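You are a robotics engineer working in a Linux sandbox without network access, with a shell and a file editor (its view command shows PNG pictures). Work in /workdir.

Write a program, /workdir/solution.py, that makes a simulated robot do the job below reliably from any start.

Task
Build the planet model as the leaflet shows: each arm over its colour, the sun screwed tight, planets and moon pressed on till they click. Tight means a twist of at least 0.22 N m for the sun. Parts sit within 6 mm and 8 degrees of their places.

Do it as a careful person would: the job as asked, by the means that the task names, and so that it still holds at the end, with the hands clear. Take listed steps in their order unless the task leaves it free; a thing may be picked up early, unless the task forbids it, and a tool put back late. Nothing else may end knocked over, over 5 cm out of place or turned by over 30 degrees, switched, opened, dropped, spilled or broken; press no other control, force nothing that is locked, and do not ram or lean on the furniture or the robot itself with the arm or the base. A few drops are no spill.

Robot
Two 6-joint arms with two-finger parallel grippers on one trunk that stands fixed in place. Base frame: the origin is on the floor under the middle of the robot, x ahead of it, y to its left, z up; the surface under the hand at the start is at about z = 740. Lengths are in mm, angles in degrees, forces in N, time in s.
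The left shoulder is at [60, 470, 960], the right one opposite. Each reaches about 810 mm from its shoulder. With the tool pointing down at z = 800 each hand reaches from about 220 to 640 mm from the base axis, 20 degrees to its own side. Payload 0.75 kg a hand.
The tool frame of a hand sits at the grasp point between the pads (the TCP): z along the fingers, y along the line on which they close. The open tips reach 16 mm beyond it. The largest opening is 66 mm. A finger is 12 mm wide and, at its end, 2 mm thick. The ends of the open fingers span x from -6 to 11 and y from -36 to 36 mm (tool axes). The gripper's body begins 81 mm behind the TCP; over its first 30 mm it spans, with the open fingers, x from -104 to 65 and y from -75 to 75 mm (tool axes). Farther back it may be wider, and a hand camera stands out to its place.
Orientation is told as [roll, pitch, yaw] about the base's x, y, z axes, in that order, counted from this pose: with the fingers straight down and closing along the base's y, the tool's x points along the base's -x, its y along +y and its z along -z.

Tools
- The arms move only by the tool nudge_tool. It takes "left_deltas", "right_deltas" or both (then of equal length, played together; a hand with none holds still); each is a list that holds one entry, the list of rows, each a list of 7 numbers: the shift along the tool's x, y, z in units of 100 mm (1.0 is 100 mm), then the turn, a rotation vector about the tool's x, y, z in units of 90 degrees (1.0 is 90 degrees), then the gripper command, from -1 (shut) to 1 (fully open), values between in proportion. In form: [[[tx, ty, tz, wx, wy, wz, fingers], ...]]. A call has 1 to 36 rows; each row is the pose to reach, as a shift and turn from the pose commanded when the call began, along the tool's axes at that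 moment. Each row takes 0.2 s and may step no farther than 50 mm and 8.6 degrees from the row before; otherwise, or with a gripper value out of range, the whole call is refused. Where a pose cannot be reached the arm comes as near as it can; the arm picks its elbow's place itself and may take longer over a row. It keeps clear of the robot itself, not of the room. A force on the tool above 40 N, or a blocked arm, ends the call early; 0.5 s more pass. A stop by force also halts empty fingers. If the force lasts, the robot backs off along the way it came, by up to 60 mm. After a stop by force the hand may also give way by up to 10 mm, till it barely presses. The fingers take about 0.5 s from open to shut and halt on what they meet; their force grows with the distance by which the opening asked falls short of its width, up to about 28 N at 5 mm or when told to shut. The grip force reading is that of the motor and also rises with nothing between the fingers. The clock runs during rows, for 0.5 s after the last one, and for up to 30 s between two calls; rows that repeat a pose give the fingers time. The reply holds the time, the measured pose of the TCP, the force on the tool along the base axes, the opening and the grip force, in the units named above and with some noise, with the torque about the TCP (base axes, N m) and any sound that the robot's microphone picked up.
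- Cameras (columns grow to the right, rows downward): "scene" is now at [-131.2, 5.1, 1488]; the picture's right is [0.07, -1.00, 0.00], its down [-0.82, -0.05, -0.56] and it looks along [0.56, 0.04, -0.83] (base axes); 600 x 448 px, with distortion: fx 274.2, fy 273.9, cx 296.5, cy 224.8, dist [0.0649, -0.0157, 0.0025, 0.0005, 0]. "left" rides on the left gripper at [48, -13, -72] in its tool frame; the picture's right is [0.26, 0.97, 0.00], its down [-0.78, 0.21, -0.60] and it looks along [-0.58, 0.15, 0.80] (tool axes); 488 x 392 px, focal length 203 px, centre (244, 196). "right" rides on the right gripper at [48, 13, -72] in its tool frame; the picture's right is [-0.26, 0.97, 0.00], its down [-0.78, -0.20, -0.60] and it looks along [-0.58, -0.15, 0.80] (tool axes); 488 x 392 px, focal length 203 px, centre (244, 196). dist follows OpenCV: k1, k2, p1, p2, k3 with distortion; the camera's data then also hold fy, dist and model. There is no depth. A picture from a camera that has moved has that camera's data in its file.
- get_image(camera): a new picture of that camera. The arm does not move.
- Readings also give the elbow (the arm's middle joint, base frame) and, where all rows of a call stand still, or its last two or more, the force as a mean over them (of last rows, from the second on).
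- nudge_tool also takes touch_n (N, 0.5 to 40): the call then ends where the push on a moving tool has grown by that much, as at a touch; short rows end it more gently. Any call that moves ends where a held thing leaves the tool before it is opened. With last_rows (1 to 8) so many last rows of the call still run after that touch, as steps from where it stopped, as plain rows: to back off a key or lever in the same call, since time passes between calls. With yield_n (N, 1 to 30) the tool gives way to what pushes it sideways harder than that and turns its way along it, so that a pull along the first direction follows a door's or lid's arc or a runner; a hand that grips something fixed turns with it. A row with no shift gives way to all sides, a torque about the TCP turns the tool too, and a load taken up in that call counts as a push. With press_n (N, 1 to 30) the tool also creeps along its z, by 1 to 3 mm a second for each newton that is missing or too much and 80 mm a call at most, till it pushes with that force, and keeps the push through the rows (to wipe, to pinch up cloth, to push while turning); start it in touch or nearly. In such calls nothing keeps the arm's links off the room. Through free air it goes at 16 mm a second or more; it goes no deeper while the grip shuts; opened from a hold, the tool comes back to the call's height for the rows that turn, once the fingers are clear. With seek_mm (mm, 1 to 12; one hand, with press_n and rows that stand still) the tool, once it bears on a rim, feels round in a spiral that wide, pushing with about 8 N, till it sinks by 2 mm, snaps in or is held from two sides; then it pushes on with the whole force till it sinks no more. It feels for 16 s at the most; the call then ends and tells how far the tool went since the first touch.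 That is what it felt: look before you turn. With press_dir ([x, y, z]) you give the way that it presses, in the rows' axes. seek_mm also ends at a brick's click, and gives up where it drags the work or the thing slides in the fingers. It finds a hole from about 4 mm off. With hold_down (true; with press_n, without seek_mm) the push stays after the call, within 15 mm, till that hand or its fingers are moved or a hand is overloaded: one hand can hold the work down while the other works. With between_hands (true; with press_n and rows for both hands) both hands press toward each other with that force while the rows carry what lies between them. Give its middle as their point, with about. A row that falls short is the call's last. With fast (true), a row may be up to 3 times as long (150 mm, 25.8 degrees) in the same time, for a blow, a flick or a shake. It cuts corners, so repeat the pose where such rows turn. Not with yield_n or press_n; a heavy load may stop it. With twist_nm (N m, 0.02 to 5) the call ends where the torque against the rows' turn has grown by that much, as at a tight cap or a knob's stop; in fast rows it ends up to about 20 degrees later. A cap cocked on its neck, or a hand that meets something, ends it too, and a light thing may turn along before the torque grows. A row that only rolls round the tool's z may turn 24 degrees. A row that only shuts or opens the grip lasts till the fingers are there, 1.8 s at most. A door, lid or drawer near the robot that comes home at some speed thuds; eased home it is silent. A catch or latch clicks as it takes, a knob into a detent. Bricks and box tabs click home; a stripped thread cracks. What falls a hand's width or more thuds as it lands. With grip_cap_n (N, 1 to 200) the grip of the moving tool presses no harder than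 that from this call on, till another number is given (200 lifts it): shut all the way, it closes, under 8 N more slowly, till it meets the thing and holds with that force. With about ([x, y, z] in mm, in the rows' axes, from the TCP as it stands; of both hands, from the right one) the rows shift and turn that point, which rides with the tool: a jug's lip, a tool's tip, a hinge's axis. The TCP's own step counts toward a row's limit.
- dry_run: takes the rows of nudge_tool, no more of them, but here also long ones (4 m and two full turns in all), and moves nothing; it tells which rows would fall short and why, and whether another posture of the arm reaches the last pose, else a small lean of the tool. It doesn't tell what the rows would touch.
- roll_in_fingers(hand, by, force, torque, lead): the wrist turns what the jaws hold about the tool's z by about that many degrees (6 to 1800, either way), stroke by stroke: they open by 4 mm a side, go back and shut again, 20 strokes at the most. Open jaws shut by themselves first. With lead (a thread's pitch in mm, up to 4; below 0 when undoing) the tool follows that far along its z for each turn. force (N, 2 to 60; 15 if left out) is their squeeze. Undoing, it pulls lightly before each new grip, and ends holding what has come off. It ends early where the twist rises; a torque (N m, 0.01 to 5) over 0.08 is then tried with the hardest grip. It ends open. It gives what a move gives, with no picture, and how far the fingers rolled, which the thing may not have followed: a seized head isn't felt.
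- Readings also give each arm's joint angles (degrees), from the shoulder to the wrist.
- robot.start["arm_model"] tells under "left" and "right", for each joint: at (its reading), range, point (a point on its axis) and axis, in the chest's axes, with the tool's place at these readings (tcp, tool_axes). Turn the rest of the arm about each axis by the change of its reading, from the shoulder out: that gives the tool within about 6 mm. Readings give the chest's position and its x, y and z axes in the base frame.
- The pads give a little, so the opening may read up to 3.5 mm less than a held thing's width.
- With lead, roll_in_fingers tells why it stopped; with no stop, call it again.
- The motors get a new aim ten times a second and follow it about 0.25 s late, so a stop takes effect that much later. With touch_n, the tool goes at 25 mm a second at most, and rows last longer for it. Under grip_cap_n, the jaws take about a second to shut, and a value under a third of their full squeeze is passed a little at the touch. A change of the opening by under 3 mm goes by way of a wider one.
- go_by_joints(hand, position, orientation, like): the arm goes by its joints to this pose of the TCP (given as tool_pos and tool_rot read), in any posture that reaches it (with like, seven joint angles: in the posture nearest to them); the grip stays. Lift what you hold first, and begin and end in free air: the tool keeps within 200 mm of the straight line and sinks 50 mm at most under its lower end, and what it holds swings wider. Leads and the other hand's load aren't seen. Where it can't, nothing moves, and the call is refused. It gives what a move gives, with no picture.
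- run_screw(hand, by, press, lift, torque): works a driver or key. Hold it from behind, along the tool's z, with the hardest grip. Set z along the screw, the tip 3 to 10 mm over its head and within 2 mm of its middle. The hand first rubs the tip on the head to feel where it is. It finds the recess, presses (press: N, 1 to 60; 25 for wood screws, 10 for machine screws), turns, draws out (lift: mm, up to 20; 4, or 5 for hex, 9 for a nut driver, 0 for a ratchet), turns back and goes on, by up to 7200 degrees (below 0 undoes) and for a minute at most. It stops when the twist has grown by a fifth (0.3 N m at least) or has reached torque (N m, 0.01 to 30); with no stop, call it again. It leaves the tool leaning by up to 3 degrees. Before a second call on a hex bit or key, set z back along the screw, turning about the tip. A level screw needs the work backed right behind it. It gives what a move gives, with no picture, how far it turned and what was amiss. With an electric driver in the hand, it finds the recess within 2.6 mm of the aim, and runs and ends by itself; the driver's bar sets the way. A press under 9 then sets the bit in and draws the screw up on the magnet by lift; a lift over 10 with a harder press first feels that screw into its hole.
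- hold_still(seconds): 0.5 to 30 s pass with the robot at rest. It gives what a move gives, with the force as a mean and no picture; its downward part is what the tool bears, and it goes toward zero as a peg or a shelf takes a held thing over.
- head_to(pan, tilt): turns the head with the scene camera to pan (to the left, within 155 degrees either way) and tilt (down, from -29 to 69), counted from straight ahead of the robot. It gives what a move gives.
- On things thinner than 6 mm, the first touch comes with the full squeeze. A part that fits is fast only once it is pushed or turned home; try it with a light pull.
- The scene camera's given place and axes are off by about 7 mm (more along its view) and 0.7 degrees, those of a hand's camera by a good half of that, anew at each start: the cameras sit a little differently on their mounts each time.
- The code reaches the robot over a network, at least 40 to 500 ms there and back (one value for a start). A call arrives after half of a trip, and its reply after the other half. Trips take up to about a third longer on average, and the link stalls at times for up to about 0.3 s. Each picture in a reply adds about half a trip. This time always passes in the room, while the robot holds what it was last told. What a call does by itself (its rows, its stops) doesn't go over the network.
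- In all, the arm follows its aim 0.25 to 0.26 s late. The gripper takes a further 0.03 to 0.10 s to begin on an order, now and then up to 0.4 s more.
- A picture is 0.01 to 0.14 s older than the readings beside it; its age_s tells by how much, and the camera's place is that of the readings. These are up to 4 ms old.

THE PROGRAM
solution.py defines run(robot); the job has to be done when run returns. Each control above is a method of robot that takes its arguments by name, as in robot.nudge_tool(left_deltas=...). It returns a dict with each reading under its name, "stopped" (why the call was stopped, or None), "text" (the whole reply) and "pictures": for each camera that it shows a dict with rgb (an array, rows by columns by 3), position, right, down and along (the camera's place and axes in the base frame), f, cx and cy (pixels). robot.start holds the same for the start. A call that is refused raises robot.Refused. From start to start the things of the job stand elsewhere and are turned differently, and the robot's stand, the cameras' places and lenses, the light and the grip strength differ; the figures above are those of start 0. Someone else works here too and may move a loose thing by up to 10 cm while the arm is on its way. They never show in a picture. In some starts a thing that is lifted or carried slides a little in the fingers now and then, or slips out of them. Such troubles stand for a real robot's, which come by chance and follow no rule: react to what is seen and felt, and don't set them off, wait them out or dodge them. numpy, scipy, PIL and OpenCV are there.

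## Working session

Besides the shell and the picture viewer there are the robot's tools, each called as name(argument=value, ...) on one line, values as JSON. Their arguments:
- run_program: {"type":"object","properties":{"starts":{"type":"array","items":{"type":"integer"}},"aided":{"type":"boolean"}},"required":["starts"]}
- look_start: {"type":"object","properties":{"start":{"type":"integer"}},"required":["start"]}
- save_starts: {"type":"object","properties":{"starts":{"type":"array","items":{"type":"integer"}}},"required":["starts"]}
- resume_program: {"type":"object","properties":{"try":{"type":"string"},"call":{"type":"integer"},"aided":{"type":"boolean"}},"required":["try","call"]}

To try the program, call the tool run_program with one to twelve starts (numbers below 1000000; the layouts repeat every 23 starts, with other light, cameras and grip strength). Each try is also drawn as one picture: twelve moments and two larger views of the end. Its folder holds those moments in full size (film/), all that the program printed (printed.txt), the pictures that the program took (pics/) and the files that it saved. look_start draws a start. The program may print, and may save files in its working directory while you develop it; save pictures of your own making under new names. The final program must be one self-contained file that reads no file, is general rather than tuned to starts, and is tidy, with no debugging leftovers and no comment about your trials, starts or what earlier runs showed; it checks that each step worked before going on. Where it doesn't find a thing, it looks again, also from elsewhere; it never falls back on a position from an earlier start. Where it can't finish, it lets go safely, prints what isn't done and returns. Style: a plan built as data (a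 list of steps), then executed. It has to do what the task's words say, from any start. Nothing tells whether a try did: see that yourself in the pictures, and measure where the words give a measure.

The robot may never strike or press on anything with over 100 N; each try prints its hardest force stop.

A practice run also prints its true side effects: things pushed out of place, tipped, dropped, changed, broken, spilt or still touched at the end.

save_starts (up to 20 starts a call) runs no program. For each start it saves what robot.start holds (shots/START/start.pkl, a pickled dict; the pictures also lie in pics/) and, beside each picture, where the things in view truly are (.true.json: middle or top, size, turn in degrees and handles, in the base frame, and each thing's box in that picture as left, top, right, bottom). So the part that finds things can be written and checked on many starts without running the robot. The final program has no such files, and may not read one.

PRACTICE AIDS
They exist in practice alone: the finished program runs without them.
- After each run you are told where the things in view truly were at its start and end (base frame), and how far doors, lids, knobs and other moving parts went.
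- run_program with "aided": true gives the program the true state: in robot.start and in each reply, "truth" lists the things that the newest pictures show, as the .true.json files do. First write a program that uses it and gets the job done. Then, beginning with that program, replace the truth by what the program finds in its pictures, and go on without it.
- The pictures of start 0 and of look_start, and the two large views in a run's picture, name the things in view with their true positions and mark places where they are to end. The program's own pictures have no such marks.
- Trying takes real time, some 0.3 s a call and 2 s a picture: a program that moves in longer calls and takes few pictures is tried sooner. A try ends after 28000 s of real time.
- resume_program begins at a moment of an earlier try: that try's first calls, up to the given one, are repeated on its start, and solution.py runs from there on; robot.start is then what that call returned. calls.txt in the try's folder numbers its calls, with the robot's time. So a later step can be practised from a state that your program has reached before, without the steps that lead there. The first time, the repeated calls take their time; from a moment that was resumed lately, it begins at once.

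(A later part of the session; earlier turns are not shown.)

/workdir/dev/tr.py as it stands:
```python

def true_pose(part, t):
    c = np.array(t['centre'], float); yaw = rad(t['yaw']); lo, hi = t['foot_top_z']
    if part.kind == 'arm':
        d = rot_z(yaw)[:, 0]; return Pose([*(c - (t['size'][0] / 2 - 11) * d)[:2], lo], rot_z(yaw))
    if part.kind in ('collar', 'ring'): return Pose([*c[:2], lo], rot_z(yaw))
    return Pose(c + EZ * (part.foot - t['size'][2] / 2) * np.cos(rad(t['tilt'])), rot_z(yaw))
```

```bash
cd /workdir; ls; wc -l src/*.py dev/*.py; cat build.sh; ls runs | tail -12
```

```text
an1.py
an10.py
an11.py
an12.py
an2.py
an3.py
an4.py
an5.py
an6.py
an7.py
an8.py
an9.py
build.sh
crop.py
dev
ds.py
fitgmm.py
lay.py
ls_truth.py
mont.py
pics
plot_layouts.py
recal.py
rp.py
runs
shots
sim.py
solution.py
src
start0
sub.py
t1.py
t10.py
t11.py
t12.py
t13.py
t14.py
t15.py
t16.py
t17.py
t18.py
t19.py
t2.py
t20.py
t21.py
t22.py
t23.py
t24.py
t25.py
t26.py
t27.py
t28.py
t29.py
t3.py
t30.py
t31.py
t32.py
t33.py
t34.py
t35.py
t36.py
t37.py
t38.py
t39.py
t4.py
t40.py
t41.py
t42.py
t43.py
t44.py
t45.py
t46.py
t47.py
t48.py
t49.py
t5.py
t50.py
t51.py
t52.py
t53.py
t54.py
t55.py
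t6.py
t7.py
t8.py
t9.py
tl.py
v
   168 src/10_geometry.py
   189 src/20_arm.py
   206 src/30_view.py
   113 src/40_parts.py
   150 src/50_world.py
   384 src/55_sight.py
   104 src/60_holds.py
   220 src/70_shop.py
   564 src/80_build.py
    53 src/90_plan.py
    31 dev/base0.py
    39 dev/base1.py
    26 dev/base2.py
    70 dev/base3.py
    26 dev/fake.py
    27 dev/kin.py
    16 dev/lint.py
    74 dev/log.py
    29 dev/rec.py
    29 dev/replay.py
     8 dev/t_a.py
    25 dev/t_body.py
    36 dev/t_drop.py
    39 dev/t_pl.py
    24 dev/t_pl2.py
     7 dev/t_r.py
    22 dev/t_stud.py
    21 dev/t_sun.py
    38 dev/t_sun2.py
    59 dev/t_survey.py
    89 dev/t_survey2.py
    36 dev/t_w.py
     7 dev/tr.py
  2929 total
#!/bin/bash
cd /workdir
cat src/[1-9]*.py dev/tr.py dev/log.py "$@" > /tmp/m.py
cat src/[1-9]*.py dev/tr.py dev/log.py "$@" dev/rec.py > solution.py
031_start82
031_start86
031_start87
031_start88
033_start100
033_start101
033_start92
033_start93
033_start95
033_start96
033_start98
033_start99
```

```bash
cd /workdir; cat src/10_geometry.py src/20_arm.py src/30_view.py
```

```text
"""Builds the planet model from its parts, in the order of the leaflet.

Both arms calibrate themselves on the star dial, survey the table and slide the
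dial to where they reach it from above.  Every part is then looked at, picked
up, brought to its place, felt home and checked.  Lengths are in mm.
"""
import re
from copy import copy
from dataclasses import dataclass, field, replace
from functools import cached_property
from itertools import islice, product

import cv2
import numpy as np
from scipy.optimize import least_squares
from scipy.spatial import ConvexHull, KDTree
from scipy.spatial.distance import cdist
from scipy.spatial.transform import Rotation

rad, deg, norm = np.radians, np.degrees, np.linalg.norm
EX, EY, EZ = np.eye(3)


class Trouble(Exception):
    """A step did not go as it should."""


# ----------------------------------------------------------------- geometry

def rot_y(a):
    c, s = np.cos(a), np.sin(a)
    return np.array([[c, 0, s], [0, 1, 0], [-s, 0, c]])


def rot_z(a):
    c, s = np.cos(a), np.sin(a)
    return np.array([[c, -s, 0], [s, c, 0], [0, 0, 1]])


def turn(vector):
    """Rotation matrix of a rotation vector."""
    return cv2.Rodrigues(np.asarray(vector, float))[0]


def turn_vector(matrix):
    return Rotation.from_matrix(matrix).as_rotvec()


def unit(v):
    return v / np.maximum(norm(v, axis=-1, keepdims=True), 1e-9)


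def bearing(v):
    return np.arctan2(v[1], v[0])


def wrap(a):
    return (a + np.pi) % (2 * np.pi) - np.pi


def aligning(a, b):
    """The shortest rotation that takes the direction a to b."""
    axis = np.cross(a, b)
    return turn(unit(axis) * np.arctan2(norm(axis), np.dot(a, b)))


class Pose:
    """A rigid placement: position p and rotation R."""

    def __init__(self, p=(0, 0, 0), R=np.eye(3)):
        self.p, self.R = np.array(p, float), R

    def __matmul__(self, other):
        return Pose(self.p + self.R @ other.p, self.R @ other.R)

    def __call__(self, points):
        return np.asarray(points, float) @ self.R.T + self.p

    def __add__(self, shift):
        return Pose(self.p + shift, self.R)

    def __sub__(self, shift):
        return Pose(self.p - shift, self.R)

    def carry(self, balls):
        """Places balls given as rows of x, y, z and radius."""
        balls = np.array(balls, float)
        return np.c_[self(balls[:, :3]), balls[:, 3]]

    def inverse(self):
        return Pose(-self.R.T @ self.p, self.R.T)

    @property
    def yaw(self):
        return bearing(self.R[:, 0])

    @property
    def tilt(self):
        return np.arccos(np.clip(self.R[2, 2], -1, 1))


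FINGERS_DOWN = np.diag([-1., 1, -1])


def leaning(azimuth, lean):
    """Tool rotation with a level closing line; the fingers point toward azimuth by lean."""
    return rot_z(azimuth) @ rot_y(-lean) @ FINGERS_DOWN


# --------------------------------------------------------------- kinematics
# Joints: waist, shoulder, elbow, forearm roll, wrist pitch, tool roll.

SHOULDER = {'left': (60, 470, 960), 'right': (60, -470, 960)}
UPPER_ARM, FOREARM, HAND = np.array([60., 0, 300]), 300., 199.7
WRIST_REACH, WRIST_LIMIT = 592., 600.
JOINT_LOW, JOINT_HIGH = rad([[-120, -80, 20, -158, 6, -165], [120, 69.2, 165, 158, 121, 165]])
COMMAND_RANGE = rad([[-174, -103, 14, -174, -104, -174], [174, 69.9, 177, 174, 125.5, 174]])
JOINT_SCALE = np.array([550., 550, 420, 200, 200, 130])      # mm of motion for a radian
STIFFNESS = deg([2.7, 4.6, 5.6, .82, 1.8, .18])              # N m for a radian


class Linkage:
    """The kinematics of an arm whose shoulder has the pose base."""

    def __init__(self, base):
        self.base = base

    def chain(self, q):
        """Tool pose, and a point and the axis of every joint."""
        waist = self.base.R @ rot_z(q[0])
        upper = waist @ rot_y(q[1])
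        fore = upper @ rot_y(q[2])
        rolled = fore @ rot_z(q[3])
        pitched = rolled @ rot_y(q[4])
        elbow = self.base.p + upper @ UPPER_ARM
        wrist = elbow + fore[:, 2] * FOREARM
        tool = Pose(wrist + pitched[:, 2] * HAND, pitched @ rot_z(q[5]))
        return (tool, [self.base.p] * 2 + [elbow] + [wrist] * 3,
                [waist[:, 2], waist[:, 1], waist[:, 1], fore[:, 2], rolled[:, 1], pitched[:, 2]])

    def forward(self, q):
        return self.chain(q)[0]

    def jacobian(self, q):
        """Metres and radians of the tool for each radian of a joint."""
        tool, points, axes = self.chain(q)
        return np.vstack([np.cross(axes, tool.p - points).T / 1000, np.transpose(axes)])

    def inverse(self, tool):
        tool = self.base.inverse() @ tool
        w = tool.p - tool.R[:, 2] * HAND
        upper, offset = norm(UPPER_ARM), np.arctan2(UPPER_ARM[0], UPPER_ARM[2])
        bend = np.arccos(np.clip((w @ w - upper ** 2 - FOREARM ** 2) / (2 * upper * FOREARM), -1, 1))
        shoulder = (np.arctan2(norm(w[:2]), w[2]) - offset
                    - np.arctan2(FOREARM * np.sin(bend), upper + FOREARM * np.cos(bend)))
        m = (rot_z(bearing(w)) @ rot_y(shoulder + bend + offset)).T @ tool.R
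        return np.array([bearing(w), shoulder, bend + offset, np.arctan2(m[1, 2], m[0, 2]),
                         np.arccos(np.clip(m[2, 2], -1, 1)), np.arctan2(m[2, 1], -m[2, 0])])

    def stretch(self, tool):
        return norm(tool.p - tool.R[:, 2] * HAND - self.base.p)

    def reach(self, tool, easily=False):
        """The joints for a tool pose, or None if it lies outside the arm's range."""
        if self.stretch(tool) > (WRIST_REACH if easily else WRIST_LIMIT):
            return None
        q = self.inverse(tool)
        return q if np.all(q > JOINT_LOW) and np.all(q < JOINT_HIGH) and q[4] > easily * rad(14) else None


# ------------------------------------------------------------------ one arm

FULL_OPENING = 66.
EASING = (15, 10.5, 6.8, 3.8, 1.8, .6, 0)       # the heights through which a dip comes down


def read_tool(reply, side):
    turned = Rotation.from_euler('xyz', reply[side + '_tool_rot'], degrees=True).as_matrix()
    return Pose(reply[side + '_tool_pos'], turned @ FINGERS_DOWN)


def read_camera(picture):
    axes = np.array([picture['right'], picture['down'], picture['along']], float).T
    return Pose(picture['position'], Rotation.from_matrix(axes).as_matrix())


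class Arm(Linkage):
    """Moves one arm in true joint angles, making up for offsets, sag and friction."""

    SETTLED = rad([.03, .04, .05, .07, .07, .25])

    def __init__(self, robot, side):
        super().__init__(Pose(SHOULDER[side]))
        self.nominal = Linkage(self.base)
        self.robot, self.side, self.reply = robot, side, robot.start
        tool = read_tool(robot.start, side)
        self.given_mount = tool.inverse() @ read_camera(robot.start['pictures'][side])
        self.mount = self.given_mount
        self.offset = np.zeros(6)
        self.command = self.nominal.inverse(tool)
        self.slope = np.zeros(6)            # the joints' change for each mm of the last dip
        self.opening = FULL_OPENING
        self.lost = False
        self.snapped = False                # whether the last sound was of something snapping on
        self.load = self.held = None        # the part in the fingers and its pose in the tool's frame
        self.woods, self.last_view = [], None

    @property
    def q(self):
        return self.nominal.inverse(read_tool(self.reply, self.side)) + self.offset

    @property
    def tool(self):
        return self.forward(self.q)

    @property
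    def width(self):
        return self.reply[self.side + '_gripper_width']

    @property
    def fingers(self):
        return float(2 * self.opening / FULL_OPENING - 1)

    @property
    def force(self):
        return np.array(self.reply[self.side + '_ft_force'])

    @property
    def twist(self):
        """The torque with which the tool turns things clockwise, seen from above."""
        return self.reply[self.side + '_torque'][2]

    def lead(self, q):
        """How far the joints' commands must lead them when they move down and up their scales."""
        tool, points, _ = self.chain(q)
        lever = norm((.55 * points[3] + .45 * tool.p - self.base.p)[:2]) / 100
        return rad([[-.17, .06 - .37 * lever, -.4, -.15, -.4, -.25], [.12, 1.3 - .16 * lever, .55, .35, .15, .2]])

    def play(self, rows, command):
        """Plays rows that end at a command; after an early end the command is no longer known."""
        reply = self.robot.nudge_tool(**{self.side + '_deltas': [[[*map(float, row), self.fingers] for row in rows]]})
        self.reply, self.command = reply, command
        for word in re.findall('snap|pop', reply.get('heard') or ''):
            self.snapped = word == 'snap'
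        if reply['stopped'] or 'out of reach' in reply['text']:
            self.lost = True
            self.command = self.bearing_down(0)
            raise Trouble(f'the {self.side} arm stopped early ({reply["stopped"] or "out of reach"})')

    def resume(self):
        """Makes the commanded pose known again, by swaying all joints to and fro in free air."""
        middle, self.lost = self.q, False
        for k in range(1, 5):
            goal = middle + (-1) ** k * rad(4)
            self.follow([goal], hold=1)
            self.command = self.command + (self.q - goal) / k

    def send(self, commands, hold=0, step=46.):
        """Plays commanded joint vectors, split into rows of a permitted size."""
        rows, last = [], self.command
        for command in commands:
            command = np.clip(command, *COMMAND_RANGE)
            for n in range(1, 200):
                qs = np.linspace(last, command, n + 1)
                poses = [self.nominal.forward(q) for q in qs]
                if all(norm(a.p - b.p) < step and np.trace(a.R.T @ b.R) > 1 + 2 * np.cos(rad(8.4))
                       for a, b in zip(poses, poses[1:])):
                    break
            rows += list(zip(qs[1:], poses[1:]))
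            last = command
        rows += [(last, self.nominal.forward(last))] * hold
        while rows:
            origin, deltas = self.nominal.forward(self.command).inverse(), []
            while rows and len(deltas) < 36:
                move = origin @ rows[0][1]
                if deltas and np.trace(move.R) < -.9:
                    break
                deltas.append([*move.p / 100, *deg(turn_vector(move.R)) / 90])
                last = rows.pop(0)[0]
            self.play(deltas, last)

    def follow(self, qs, force=None, **options):
        """Goes through true joint vectors; force is what the tool is to put on its surroundings."""
        at, commands = self.q, []
        command = np.clip(self.command, *(at - self.offset + self.lead(at)))
        for q in qs:
            moves = abs(q - at) > self.SETTLED
            command = np.where(moves, q - self.offset + np.where(q > at, *self.lead(q)[::-1]), command)
            at = np.where(moves, q, at)
            commands.append(command + self.give(q, force))
        self.send(commands, **options)

    def give(self, q, force):
        """How far the joints' commands must lead for the tool to push with a force."""
        return 0 if force is None else self.jacobian(q)[:3].T @ force / STIFFNESS

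    def glide(self, goal, pace=12., **options):
        """Goes to a tool pose along a straight line, by pace mm a row."""
        start = self.tool
        spin = turn_vector(goal.R @ start.R.T)
        shares = np.linspace(0, 1, 2 + int(max(norm(goal.p - start.p), 150 * norm(spin)) / pace))[1:]
        self.follow([np.clip(self.inverse(Pose(start.p + (goal.p - start.p) * s, turn(spin * s) @ start.R)),
                             JOINT_LOW - .05, JOINT_HIGH + .02) for s in shares], **options)

    def dip(self, goal):
        """Comes straight down to a pose from a little above it; returns by how much it missed.

        Every joint runs one way from the start, so that its friction is the same each time.
        """
        q = self.inverse(goal)
        shifts, above = self.jacobian(q)[:3], self.inverse(goal + EZ * EASING[0]) - q
        for joint, angle, others in ((0, min(rad(.6), q[4] / 40), [3]), (2, rad(.8) * np.sign(above[2]), [1, 4])):
            above[joint] += angle
            above[others] -= np.linalg.lstsq(shifts[:, others], shifts[:, joint] * angle, rcond=None)[0]
        low = q - self.offset + np.where(above < 0, *self.lead(q)[::-1])
        top = q + above - self.offset + np.where(above < 0, *self.lead(q))
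        self.slope = above / EASING[0]
        self.send([top, top] + [low + self.slope * height for height in EASING[1:]], hold=1)
        return self.tool.p - goal.p

    def sink(self, depth, push=0.):
        """Carries the last dip on by some depth, then pushes down harder by some force."""
        steps = [self.command - self.slope * d for d in np.linspace(0, depth, 2 + int(abs(depth) / 1.2))[1:]]
        self.send(steps + [steps[-1] + self.give(self.q, -EZ * push * s) for s in (.5, 1) if push], hold=1)

    def lower(self, height, push):
        """Carries the last dip on till the tool is down at a height or bears harder by some force."""
        idle = self.force[2]
        for _ in range(int((self.tool.p[2] - height + 8) / 2.5)):
            self.sink(np.clip(self.tool.p[2] - height + .5, 1.2, 2.5))
            log('     lower', self.tool.p[2] - height, self.force, self.snapped)
            if self.tool.p[2] < height + .3 or self.force[2] - idle > push or self.snapped:
                break

    def bearing_down(self, push):
        """The command that leaves the arm where it is, pushing down on what it touches."""
        give, (down, up) = self.give(self.q, -EZ * push), self.lead(self.q)
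        return self.q - self.offset + give + (up + down) / 2 + np.tanh(give / rad(.1)) * (up - down) / 2

    def roll_to(self, angle):
        """Turns the last joint alone, keeping whatever push the command holds."""
        turns = np.linspace(0, angle - self.offset[5] - self.command[5], 2 + int(abs(angle - self.q[5]) / rad(18)))
        rows = [[0, 0, 0, 0, 0, deg(a) / 90] for a in turns[1:]]
        self.play(rows + rows[-1:], self.command + np.eye(6)[5] * turns[-1])

    def relax(self):
        """Takes away whatever push the command still holds."""
        self.send([self.bearing_down(0)])

    def grip(self, opening):
        self.opening = np.clip(opening, 0, FULL_OPENING)
        self.send([], hold=2)

    def view(self):
        picture = self.robot.get_image(camera=self.side)['pictures'][self.side]
        self.last_view = View(picture, self)
        return self.last_view


# ----------------------------------------------------------------- pictures

TABLE = 740.
WOOD = np.array([170., 125, 75])


class View:
    """A picture with its camera; colours are scaled so that the table looks alike in all."""

    def __init__(self, picture, arm=None):
        self.arm, self.read = arm, arm and arm.q - arm.offset
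        self.focal = np.array([picture['f'], picture.get('fy', picture['f'])], float)
        self.centre = np.array([picture['cx'], picture['cy']], float)
        self.dist = picture.get('dist')
        self.pose = read_camera(picture)
        self.width = arm.width if arm else None
        self.locate()
        self.raw = np.asarray(picture['rgb'])
        woods = arm.woods if arm else []
        if len(woods) < 20:
            woods.append(self.wood_colour())
        self.gain = (WOOD / np.median(woods, 0)).astype('f4')

    def colours(self, uv, how=cv2.INTER_LINEAR):
        return sample(self.raw, uv, how) * self.gain

    def riding(self, frame):
        """This view with its camera told in another frame."""
        view = copy(self)
        view.pose = frame.inverse() @ self.pose
        return view

    def shows(self, points):
        uv = self.project(points)
        u, v = np.moveaxis(np.where(self.inside(uv)[..., None], uv, 0).astype(int), -1, 0)
        return (u > 0) & (self.free[v, u] > 0) & ((points - self.pose.p) @ self.pose.R[:, 2] > 15)

    def locate(self):
        if self.arm:
            self.tool = self.arm.forward(self.read + self.arm.offset)
            self.pose = self.tool @ self.arm.mount

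    def project(self, points, pose=None):
        pose = pose or self.pose
        local = (points - pose.p) @ pose.R
        xy = np.clip(local[..., :2] / np.maximum(local[..., 2:], 1), -2, 2)
        if self.dist is not None:
            k1, k2, p1, p2, _ = self.dist
            x, y, r2 = xy[..., :1], xy[..., 1:], np.minimum((xy * xy).sum(-1, keepdims=True), 3)
            xy = xy * (1 + k1 * r2 + k2 * r2 * r2) + np.concatenate(
                [2 * p1 * x * y + p2 * (r2 + 2 * x * x), p1 * (r2 + 2 * y * y) + 2 * p2 * x * y], -1)
        return xy * self.focal + self.centre

    def inside(self, uv, margin=2):
        return np.all((uv >= margin) & (uv < np.array(self.raw.shape[1::-1]) - margin), -1)

    def wood_colour(self):
        uv = self.project(table_grid(230, 760, -600, 600, 8)).reshape(-1, 2)
        u, v = uv[self.inside(uv)].astype(int).T
        seen = self.raw[v, u].astype(float) + 1
        seen = seen[(seen[:, 0] > 1.35 * seen[:, 2]) & (seen[:, 0] > seen[:, 1]) & (seen[:, 0] > 60)]
        return np.median(seen, 0) if len(seen) > 30 else WOOD

    @cached_property
    def free(self):
        """The pixels that the hand's own fingers do not cover."""
        mask = np.ones(self.raw.shape[:2], 'u1')
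        for points in finger_points(FINGER_OUTLINE, self.width) if self.arm else ():
            local = self.arm.mount.inverse()(points)
            local = local[local[:, 2] > 6]
            outline = cv2.convexHull((local[:, :2] / local[:, 2:] * self.focal + self.centre).astype('i4'))
            cv2.fillConvexPoly(mask, outline, 0)
        return cv2.erode(mask, np.ones((3, 3)), iterations=2)

    def bare_wood(self):
        red, green, blue = np.log(cv2.GaussianBlur(self.raw * self.gain, (0, 0), 1) + 2).transpose(2, 0, 1)
        warm = green - blue
        wood = (warm > .27) & (warm < .95) & (abs(red - green - .6 * warm) < .13) & (green > np.log(35))
        return cv2.morphologyEx(wood.astype('u1'), cv2.MORPH_OPEN, np.ones((5, 5))) > 0


def table_grid(x0, x1, y0, y1, step, z=TABLE):
    x, y = np.meshgrid(np.arange(x0, x1, step), np.arange(y0, y1, step))
    return np.dstack([x, y, np.full(x.shape, z)])


def sample(image, uv, how=cv2.INTER_LINEAR):
    return cv2.remap(image, uv[..., 0].astype('f4'), uv[..., 1].astype('f4'), how)


# ----------------------------------------------------------------- the dial
# Its frame lies in the middle of its face, with x along the green arrow.

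FACE = 20.5
ARROWS = ('green', 'yellow', 'red', 'grey', 'orange', 'blue')
ARROW_COLOURS = np.array([[90., 170, 100], [230, 190, 50], [200, 50, 45],
                          [130, 130, 135], [225, 130, 60], [50, 100, 190]])
FACE_COLOUR = np.array([50., 52, 80])
ARROW_SHAPE = np.array([[81.6, 0, 0], [35.7, 11.25, 0], [45.6, 0, 0], [35.7, -11.25, 0]])


def arrow_edges():
    """Points on the arrows' outlines, with their outward normals and the arrow's number."""
    spans = (np.linspace(.2, .9, 10), np.linspace(.3, .7, 3), np.linspace(.3, .7, 3), np.linspace(.1, .8, 10))
    edges = [(a + (b - a) * s, np.cross(unit(b - a), EZ))
             for a, b, span in zip(ARROW_SHAPE, np.roll(ARROW_SHAPE, -1, 0), spans) for s in span]
    turned = np.concatenate([np.array(edges) @ rot_z(k * np.pi / 3).T for k in range(6)])
    return turned[:, 0], turned[:, 1], np.repeat(np.arange(6), len(edges))


EDGE_POINTS, EDGE_NORMALS, EDGE_ARROW = arrow_edges()


def spot_dial(view, middle, radius, yaws):
    """Rough pose of the dial near a place, by matching its face; and how well it matches."""
    def opponents(rgb):
        return np.dstack([rgb[..., 0] - rgb[..., 2], rgb[..., 1] - rgb[..., 0]])

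    corner, size = np.array(middle[:2]) - radius - 100, 2 * radius + 200
    grid = table_grid(corner[0], corner[0] + size, corner[1], corner[1] + size, 2, TABLE + FACE)
    flat = opponents(view.colours(view.project(grid)))
    best = (-1, None)
    for yaw in yaws:
        face = np.tile(WOOD.astype('f4'), (100, 100, 1))
        cv2.circle(face, (50, 50), 48, FACE_COLOUR.tolist(), -1)
        for k, colour in enumerate(ARROW_COLOURS):
            shape = (ARROW_SHAPE @ rot_z(yaw + k * np.pi / 3).T)[:, :2] / 2 + 50
            cv2.fillPoly(face, [(shape * 8).astype('i4')], colour.tolist(), shift=3)
        _, score, _, at = cv2.minMaxLoc(cv2.matchTemplate(flat, opponents(face), cv2.TM_CCOEFF_NORMED))
        if score > best[0]:
            best = (score, Pose([*(corner + 100 + 2 * np.array(at)), TABLE + FACE], rot_z(yaw)))
    return best[1], best[0]


def trace_arrows(view, dial, width):
    """Finds the arrows' edges within width pixels of where this dial pose puts them."""
    uv = view.project(dial(EDGE_POINTS))
    along = unit(view.project(dial(EDGE_POINTS + np.cross(EZ, EDGE_NORMALS) * .1)) - uv)
    out = view.project(dial(EDGE_POINTS + EDGE_NORMALS * .1)) - uv
    out = unit(out - along * (out * along).sum(1, keepdims=True))
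    steps = np.arange(-width - 1, width + 1.01, .5)
    strip = view.colours(uv[:, None] + out[:, None] * steps[:, None], cv2.INTER_CUBIC)
    contrast = ARROW_COLOURS[EDGE_ARROW] - FACE_COLOUR
    level = np.einsum('ijk,ik->ij', strip, contrast / (contrast ** 2).sum(1, keepdims=True))
    fall = level[:, :-2] - level[:, 2:]
    fall = fall[:, :-2] / 4 + fall[:, 1:-1] / 2 + fall[:, 2:] / 4
    i, row = np.clip(fall.argmax(1), 1, fall.shape[1] - 2), np.arange(len(uv))
    a, b, c = fall[row, i - 1], fall[row, i], fall[row, i + 1]
    shift = steps[i + 2] + .5 * np.clip(.5 * (a - c) / (a - 2 * b + c - 1e-9), -1, 1)
    found = uv + out * shift[:, None]
    beyond = view.colours((found + 3 * out)[:, None])[:, 0]
    good = (b > .08) & (beyond[:, 2] > beyond[:, 0]) & view.inside(uv, 4)
    return found, out, good


def fit_dial(view, dial, level):
    """Fits the dial to its arrows' edges; returns the pose and how many edge points agree."""
    free = [0, 1, 5] if level else list(range(6))
    for width in (10, 6, 3, 2, 2):
        found, out, good = trace_arrows(view, dial, width)
        if good.sum() < 15:
            return dial, 0

        def moved(x):
            change = np.zeros(6)
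            change[free] = x[1:]
            return Pose(dial.p + change[:3], turn(change[3:] / 100) @ dial.R)

        def misfit(x):
            gaps = ((view.project(moved(x)(EDGE_POINTS)) - found) * out).sum(1)[good] + x[0]
            return np.r_[gaps, 3 * x[0], x[1:] * (.1 if width > 6 else .001)]

        fit = least_squares(misfit, np.zeros(len(free) + 1), loss='cauchy', f_scale=width / 6)
        dial = moved(fit.x)
    return dial, int((abs(fit.fun[:good.sum()]) < .6).sum())


def calibrate(arms, sightings, dials):
    """Fits the arms' joint offsets, camera mounts and bases, and the dial's places, to the sightings.

    A sighting is (view, the dial's pose in the camera, which of the dial's places).
    Returns the places and how far off each sighting is.
    """
    def unpack(x):
        for arm, y in zip(arms, x[:34].reshape(2, 17)):
            arm.offset = rad(y[:6])
            arm.mount = Pose(arm.given_mount.p + y[6:9], arm.given_mount.R @ turn(rad(y[9:12])))
            arm.base = Pose(arm.nominal.base.p + y[12:15], turn(rad([*y[15:], 0])))
        return [Pose(dial.p + y[:3], rot_z(rad(y[3])) @ dial.R)
                for dial, y in zip(dials, x[34:].reshape(-1, 4))]

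    def misfit(x):
        places, gaps = unpack(x), []
        for view, seen, k in sightings:
            view.locate()
            dial = view.pose @ seen
            twist = dial.R @ places[k].R.T
            gaps += [(dial.p - places[k].p) / .4, deg((twist - twist.T)[[2, 0, 1], [1, 2, 0]] / 2) / .15]
        spread = [3, 2, 2, 4, 2, 3, 8, 8, 8, .6, .6, .6, 3, 3, 3, 1, 1] * 2 + [50, 50, .2, 20] * len(dials)
        return np.concatenate(gaps + [x / spread])

    fit = least_squares(misfit, np.zeros(34 + 4 * len(dials)), loss='soft_l1', f_scale=2)
    gaps = misfit(fit.x)[:6 * len(sightings)].reshape(-1, 6)
    return unpack(fit.x), .4 * norm(gaps[:, :3], axis=1)
```

```bash
cd /workdir; cat src/40_parts.py src/50_world.py
```

```text
# ---------------------------------------------------------------- the parts

def box(x, y, z):
    return np.array([[a, b, c] for a in x for b in y for c in z], float)


def prism(radius, low, high, sides=20, x=0.):
    a = (np.arange(sides) + .5) * 2 * np.pi / sides
    return np.array([[x + radius * np.cos(t), radius * np.sin(t), z] for t in a for z in (low, high)])


def beads(a, b, radius):
    line = np.linspace(a, b, 2 + int(norm(np.subtract(b, a)) / (1.5 * radius)))
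    return np.c_[line, np.full(len(line), radius)]


def bead_ring(radius, z, size, count):
    return np.c_[prism(radius, z, z, count)[::2], np.full(count, size)]


@dataclass(eq=False)
class Part:
    name: str
    kind: str
    paint: str
    solids: list            # convex point sets that show the paint; a number is a ball's radius
    balls: np.ndarray       # balls that stand for it as an obstacle
    radius: float
    foot: float = 0         # height of its origin when it stands upright
    hole: np.ndarray = None     # the upper rim of its bore
    pins: tuple = ()        # (distance from the hub, height) of an arm's pins
    pose: Pose = None
    fitted: bool = False

    @property
    def spots(self):
        """Points at which its paint shows."""
        if self.foot:
            return np.vstack([rim(self.radius * .6, z * self.radius, 4) for z in (-.3, .3)])
        return self.balls[self.balls[:, 2] < 8, :3]

    @property
    def lying(self):
        return bool(self.pose.tilt > .3)

    @property
    def banded(self):
        return self.name == 'orange planet'

    def bottom(self, pose):
        """The height of its lowest point at a pose."""
        return min(pose.p[2] - solid if np.isscalar(solid) else pose(solid)[:, 2].min() for solid in self.solids)

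    @cached_property
    def rests(self):
        """The rotations in which it lies steady on its side."""
        if self.kind == 'arm':
            return [rot_y(7.5 / self.pins[-1][0]) @ turn(EX * side * np.pi / 2) for side in (1, -1)]
        if not self.foot:
            return [rot_y(np.pi / 2)] * (self.kind == 'collar')
        tilts = [rot_y(tilt) for tilt in rad(np.arange(30, 150))]
        falls = np.diff([-self.bottom(Pose(3 * R[:, 2], R)) for R in tilts]) < 0
        return [tilts[k] for k in 1 + np.flatnonzero(falls[:-1] & ~falls[1:])]

    def placed_balls(self, pose=None):
        return (pose or self.pose).carry(self.balls)


HUB_HEIGHT, HUB_FLATS, SOCKET, STUD = 12., 21.6, 8., 7.
BOARD, BOARD_RIM, RING_STAND = 6., 10.5, 15.
FLANGE_TOP, POST_TOP, SUN_SEAT, STUD_TOP = 8., 90.5, 93.5, 103.5      # above the dial's face
# The boards' half sizes and their pegs as balls; the ring's stand is in the middle of the second.
BOARDS = (((119, 129), [(-85, y, 8, 4.5) for y in range(-100, 101, 40)] + [(72, 100, 8, 4.5)]),
          ((125, 125), [(x, y, 10, 2) for x in (-75, 0, 75) for y in (-75, 0, 75)]))


def rim(radius, z, sides=20):
    return prism(radius, z, z, sides)[::2]


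def arm_part(colour, *pins):
    """Origin under the middle of the hub, x along the bar."""
    end = max(x for x, _ in pins) + 6
    cuts = np.linspace(10, end, 2 + int(end / 60))
    solids = [prism(12.5, 0, HUB_HEIGHT, 6)] + [box(x, (-5, 5), (0, 4)) for x in zip(cuts, cuts[1:])]
    balls = [bead_ring(6.5, 6, 6, 6), beads((16, 0, 4), (end - 4, 0, 4), 4)]
    balls += [beads((x, 0, 8), (x, 0, height - 4), 4) for x, height in pins]
    return Part(colour + ' arm', 'arm', colour, solids, np.vstack(balls), HUB_FLATS / 2,
                hole=rim(5.9, HUB_HEIGHT, 6), pins=pins)


def ball_part(name, radius, paint=None, kind='planet', stem=(4.5, SOCKET), ledge=0):
    """Origin in the middle of the ball, with the socket or stem below it."""
    foot = radius + stem[1]
    solids = [radius, prism(stem[0], -foot, 0)] + [prism(ledge, -2, 0)] * bool(ledge)
    balls = [[0, 0, 0, radius], [0, 0, stem[0] - foot, stem[0]]]
    balls += list(bead_ring(ledge - 3, -1, 3, 16)) * bool(ledge)
    return Part(name, kind, paint or name.split()[0], solids, np.array(balls, float), radius, foot)


def make_parts():
    parts = [arm_part('yellow', (160, 106)), arm_part('orange', (130, 91)), arm_part('red', (106, 90)),
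             arm_part('blue', (85, 76), (111, 80)), arm_part('green', (66, 65)), arm_part('grey', (50, 55)),
             ball_part('sun', 25.3, 'gold', 'sun', (7.5, 16)), ball_part('yellow planet', 17, ledge=20),
             ball_part('orange planet', 20), ball_part('red planet', 8.5), ball_part('blue planet', 10.5),
             ball_part('green planet', 10), ball_part('grey planet', 7.5), ball_part('white moon', 6.5),
             Part('brass collar', 'collar', 'brass', [prism(11, 0, 14)], bead_ring(4, 7, 7, 6), 11,
                  hole=rim(6.1, 14)),
             Part('planet ring', 'ring', 'cream', [prism(29, 0, 4, 32)], bead_ring(26, 2, 3, 30), 29,
                  hole=rim(17.4, 4, 32))]
    return {part.name: part for part in parts}


# ------------------------------------------------------- room to move about

def convex(corners):
    """Half-spaces and surface points of the hull of some corners."""
    hull = ConvexHull(corners)
    planes = np.unique(hull.equations.round(4), axis=0)
    ends = hull.points[hull.simplices]
    points = [a + (b - a) * s for a, b in zip(ends.reshape(-1, 3), np.roll(ends, 1, 1).reshape(-1, 3))
              for s in np.linspace(0, 1, 2 + int(norm(b - a) / 22))]
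    return planes, np.unique(np.round(points, 1), axis=0)


# A finger, with y counted outward from its pad, and the rest of the hand.
TIP = 16.3
FINGERTIP = box((-2.5, 7.5), (0, 2.5), (TIP,))
FINGER = convex(np.vstack([FINGERTIP, box((-20, 25), (0, 28), (-35,)),
                           box((-25, 31), (0, 30), (-52,)), box((-25, 30), (10, 32), (-81,))]))
FINGER_OUTLINE = convex(np.vstack([FINGERTIP, box((-9, 11), (0,), (-14,)),
                                   box((-16, 13), (0,), (-45,)), box((-20, 25), (16, 28), (-35,)),
                                   box((-25, 31), (16, 30), (-52,)), box((-25, 30), (16, 32), (-81,))]))[1]
PAD_MIDDLE = 2.5
HAND_BODY = [convex(b) for b in (box((-32, 24), (-75, 75), (-110, -81)),
                                 np.vstack([box((38, 57), (-25, 25), (-65,)), box((24, 68), (-25, 25), (-100, -82))]),
                                 box((-104, -32), (-30, 30), (-150, -85)),
                                 box((-35, 35), (-35, 35), (-230, -110)))]
BODY_POINTS = np.vstack([points for _, points in HAND_BODY])


def finger_points(points, opening):
    one = points + EY * opening / 2
    return one, one * [1, -1, 1]


def depth_outside(points, planes):
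    return (points @ planes[:, :3].T + planes[:, 3]).max(-1)


class Floor:
    """A height map of whatever lies on the table."""

    X0, X1, Y0, Y1, CELL = 100., 1000., -800., 800., 2.5

    def __init__(self):
        self.grid = table_grid(self.X0, self.X1, self.Y0, self.Y1, self.CELL)
        self.height = self.grid[..., 2].copy()

    def cells(self, points):
        cell = np.round((np.asarray(points)[..., :2] - [self.X0, self.Y0]) / self.CELL).astype('i4')
        return np.clip(cell, 0, np.array(self.height.shape[::-1], 'i4') - 1)

    def __call__(self, points):
        cell = self.cells(points)
        return self.height[cell[..., 1], cell[..., 0]]

    def lay(self, points):
        """Sets the ground under a convex shape to the shape's top."""
        cv2.fillConvexPoly(self.height, cv2.convexHull(self.cells(points)), float(points[:, 2].max()))

    def under(self, other):
        """This ground with another height map on top of it."""
        floor = copy(self)
        floor.height = np.maximum(self.height, other)
        return floor


def clutter_heights(scene, floor, dial):
    """How high the big things about may be: up to where the scene camera sees wood behind them."""
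    ground = floor.grid[::4, ::4]
    levels = np.arange(0, 340, 10.)
    uv = scene.project(ground[:, :, None] + levels[:, None] * EZ)
    u, v = np.where(scene.inside(uv)[..., None], uv, 0).astype(int).transpose(3, 0, 1, 2)
    clear = scene.bare_wood()[v, u] & (u > 0)
    heights = np.where(clear.any(-1), levels[clear.argmax(-1)], levels[-1])
    heights[norm(ground[..., :2] - dial.p[:2], axis=-1) < 125] = 0
    heights[ground[..., 0] < 260] = 0
    heights = cv2.morphologyEx(heights, cv2.MORPH_OPEN, np.ones((5, 5)))
    heights = cv2.dilate(cv2.morphologyEx(heights, cv2.MORPH_CLOSE, np.ones((5, 5))), np.ones((2, 2)))
    return TABLE + cv2.resize(heights, floor.height.shape[::-1], interpolation=cv2.INTER_NEAREST)


class Room:
    """Obstacles as a height map and balls (x, y, z, radius)."""

    def __init__(self, floor, balls):
        self.floor, self.balls = floor, balls

    def hand_gaps(self, tool, opening):
        """Clearance of a hand from the floor, also as the fingertips begin to close, and from the balls."""
        points = tool(np.vstack([*finger_points(FINGER[1], opening), *finger_points(FINGERTIP, max(opening - 9, 0)),
                                 BODY_POINTS]))
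        low = (points[:, 2] - self.floor(points)).min()
        local = tool.inverse()(self.balls[:, :3])
        near = norm(local + EZ * 90, axis=1) < 190
        if not near.any():
            return low, 50.
        local, radii = local[near], self.balls[near, 3]
        mirrored = np.c_[local[:, 0], abs(local[:, 1]) - opening / 2, local[:, 2]]
        gaps = [depth_outside(mirrored, FINGER[0])] + [depth_outside(local, p) for p, _ in HAND_BODY]
        return low, (np.min(gaps, 0) - radii).min()

    def ball_gaps(self, balls):
        low = (balls[:, 2] - balls[:, 3] - self.floor(balls)).min()
        return low, (cdist(balls[:, :3], self.balls[:, :3]) - balls[:, 3:] - self.balls[:, 3]).min()

    def clearance(self, arm, q, opening, load=None):
        """Least clearance of hand, forearm and a load given as balls in the tool's frame."""
        tool, points, _ = arm.chain(q)
        balls = np.c_[np.linspace(points[2], points[3], 6), np.full(6, 45.)]
        if load is not None:
            balls = np.vstack([balls, tool.carry(load)])
        return min(*self.hand_gaps(tool, opening), *self.ball_gaps(balls))

    def route(self, arm, start, goal, opening, load=None, margin=22.):
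        """Joint vectors from start to goal along the lowest way that passes over everything."""
        ends = [self.clearance(arm, q, opening, load) - 2 for q in (start, goal)]
        best, best_legs = -15, None
        for height in (0, 820, 860, 900, 940, 980, 1030, 1090):
            for pulls in ((0, 0), (.6, .6), (0, .6), (.6, 0)):
                legs = [start, *raised(arm, start, height, pulls[0]), *raised(arm, goal, height, pulls[1])[::-1], goal]
                spare = np.inf
                for q in np.vstack([np.linspace(a, b, 2 + int(abs((b - a) * JOINT_SCALE).max() / 14))
                                    for a, b in zip(legs, legs[1:])]):
                    wanted = min(margin, *(gap + .12 * norm((q - end) * JOINT_SCALE)
                                           for gap, end in zip(ends, (start, goal))))
                    spare = min(spare, self.clearance(arm, q, opening, load) - wanted)
                    if spare <= best:
                        break
                if spare > best:
                    best, best_legs = spare, legs[1:]
                if best >= 0:
                    return best_legs
        if best_legs is None:
            raise Trouble(f'no free way for the {arm.side} hand')
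        return best_legs


def raised(arm, q, height, pull):
    """Joint vectors that lift the tool to a height, drawing it in by pull and as reach demands."""
    tool, steps = arm.forward(q), []
    inward = unit((arm.base.p - tool.p) * [1, 1, 0])
    rise = max(height - tool.p[2], 0)
    for lift in np.linspace(0, rise, 1 + int(np.ceil(rise / 45)))[1:]:
        goal = tool + lift * (EZ + pull * inward)
        wrist = goal.p - goal.R[:, 2] * HAND - arm.base.p
        excess = norm(wrist[:2]) - np.sqrt(max(WRIST_REACH ** 2 - wrist[2] ** 2, 0))
        q = np.clip(arm.inverse(goal + inward * max(excess, 0)), JOINT_LOW, JOINT_HIGH)
        steps.append(q)
    return steps
```

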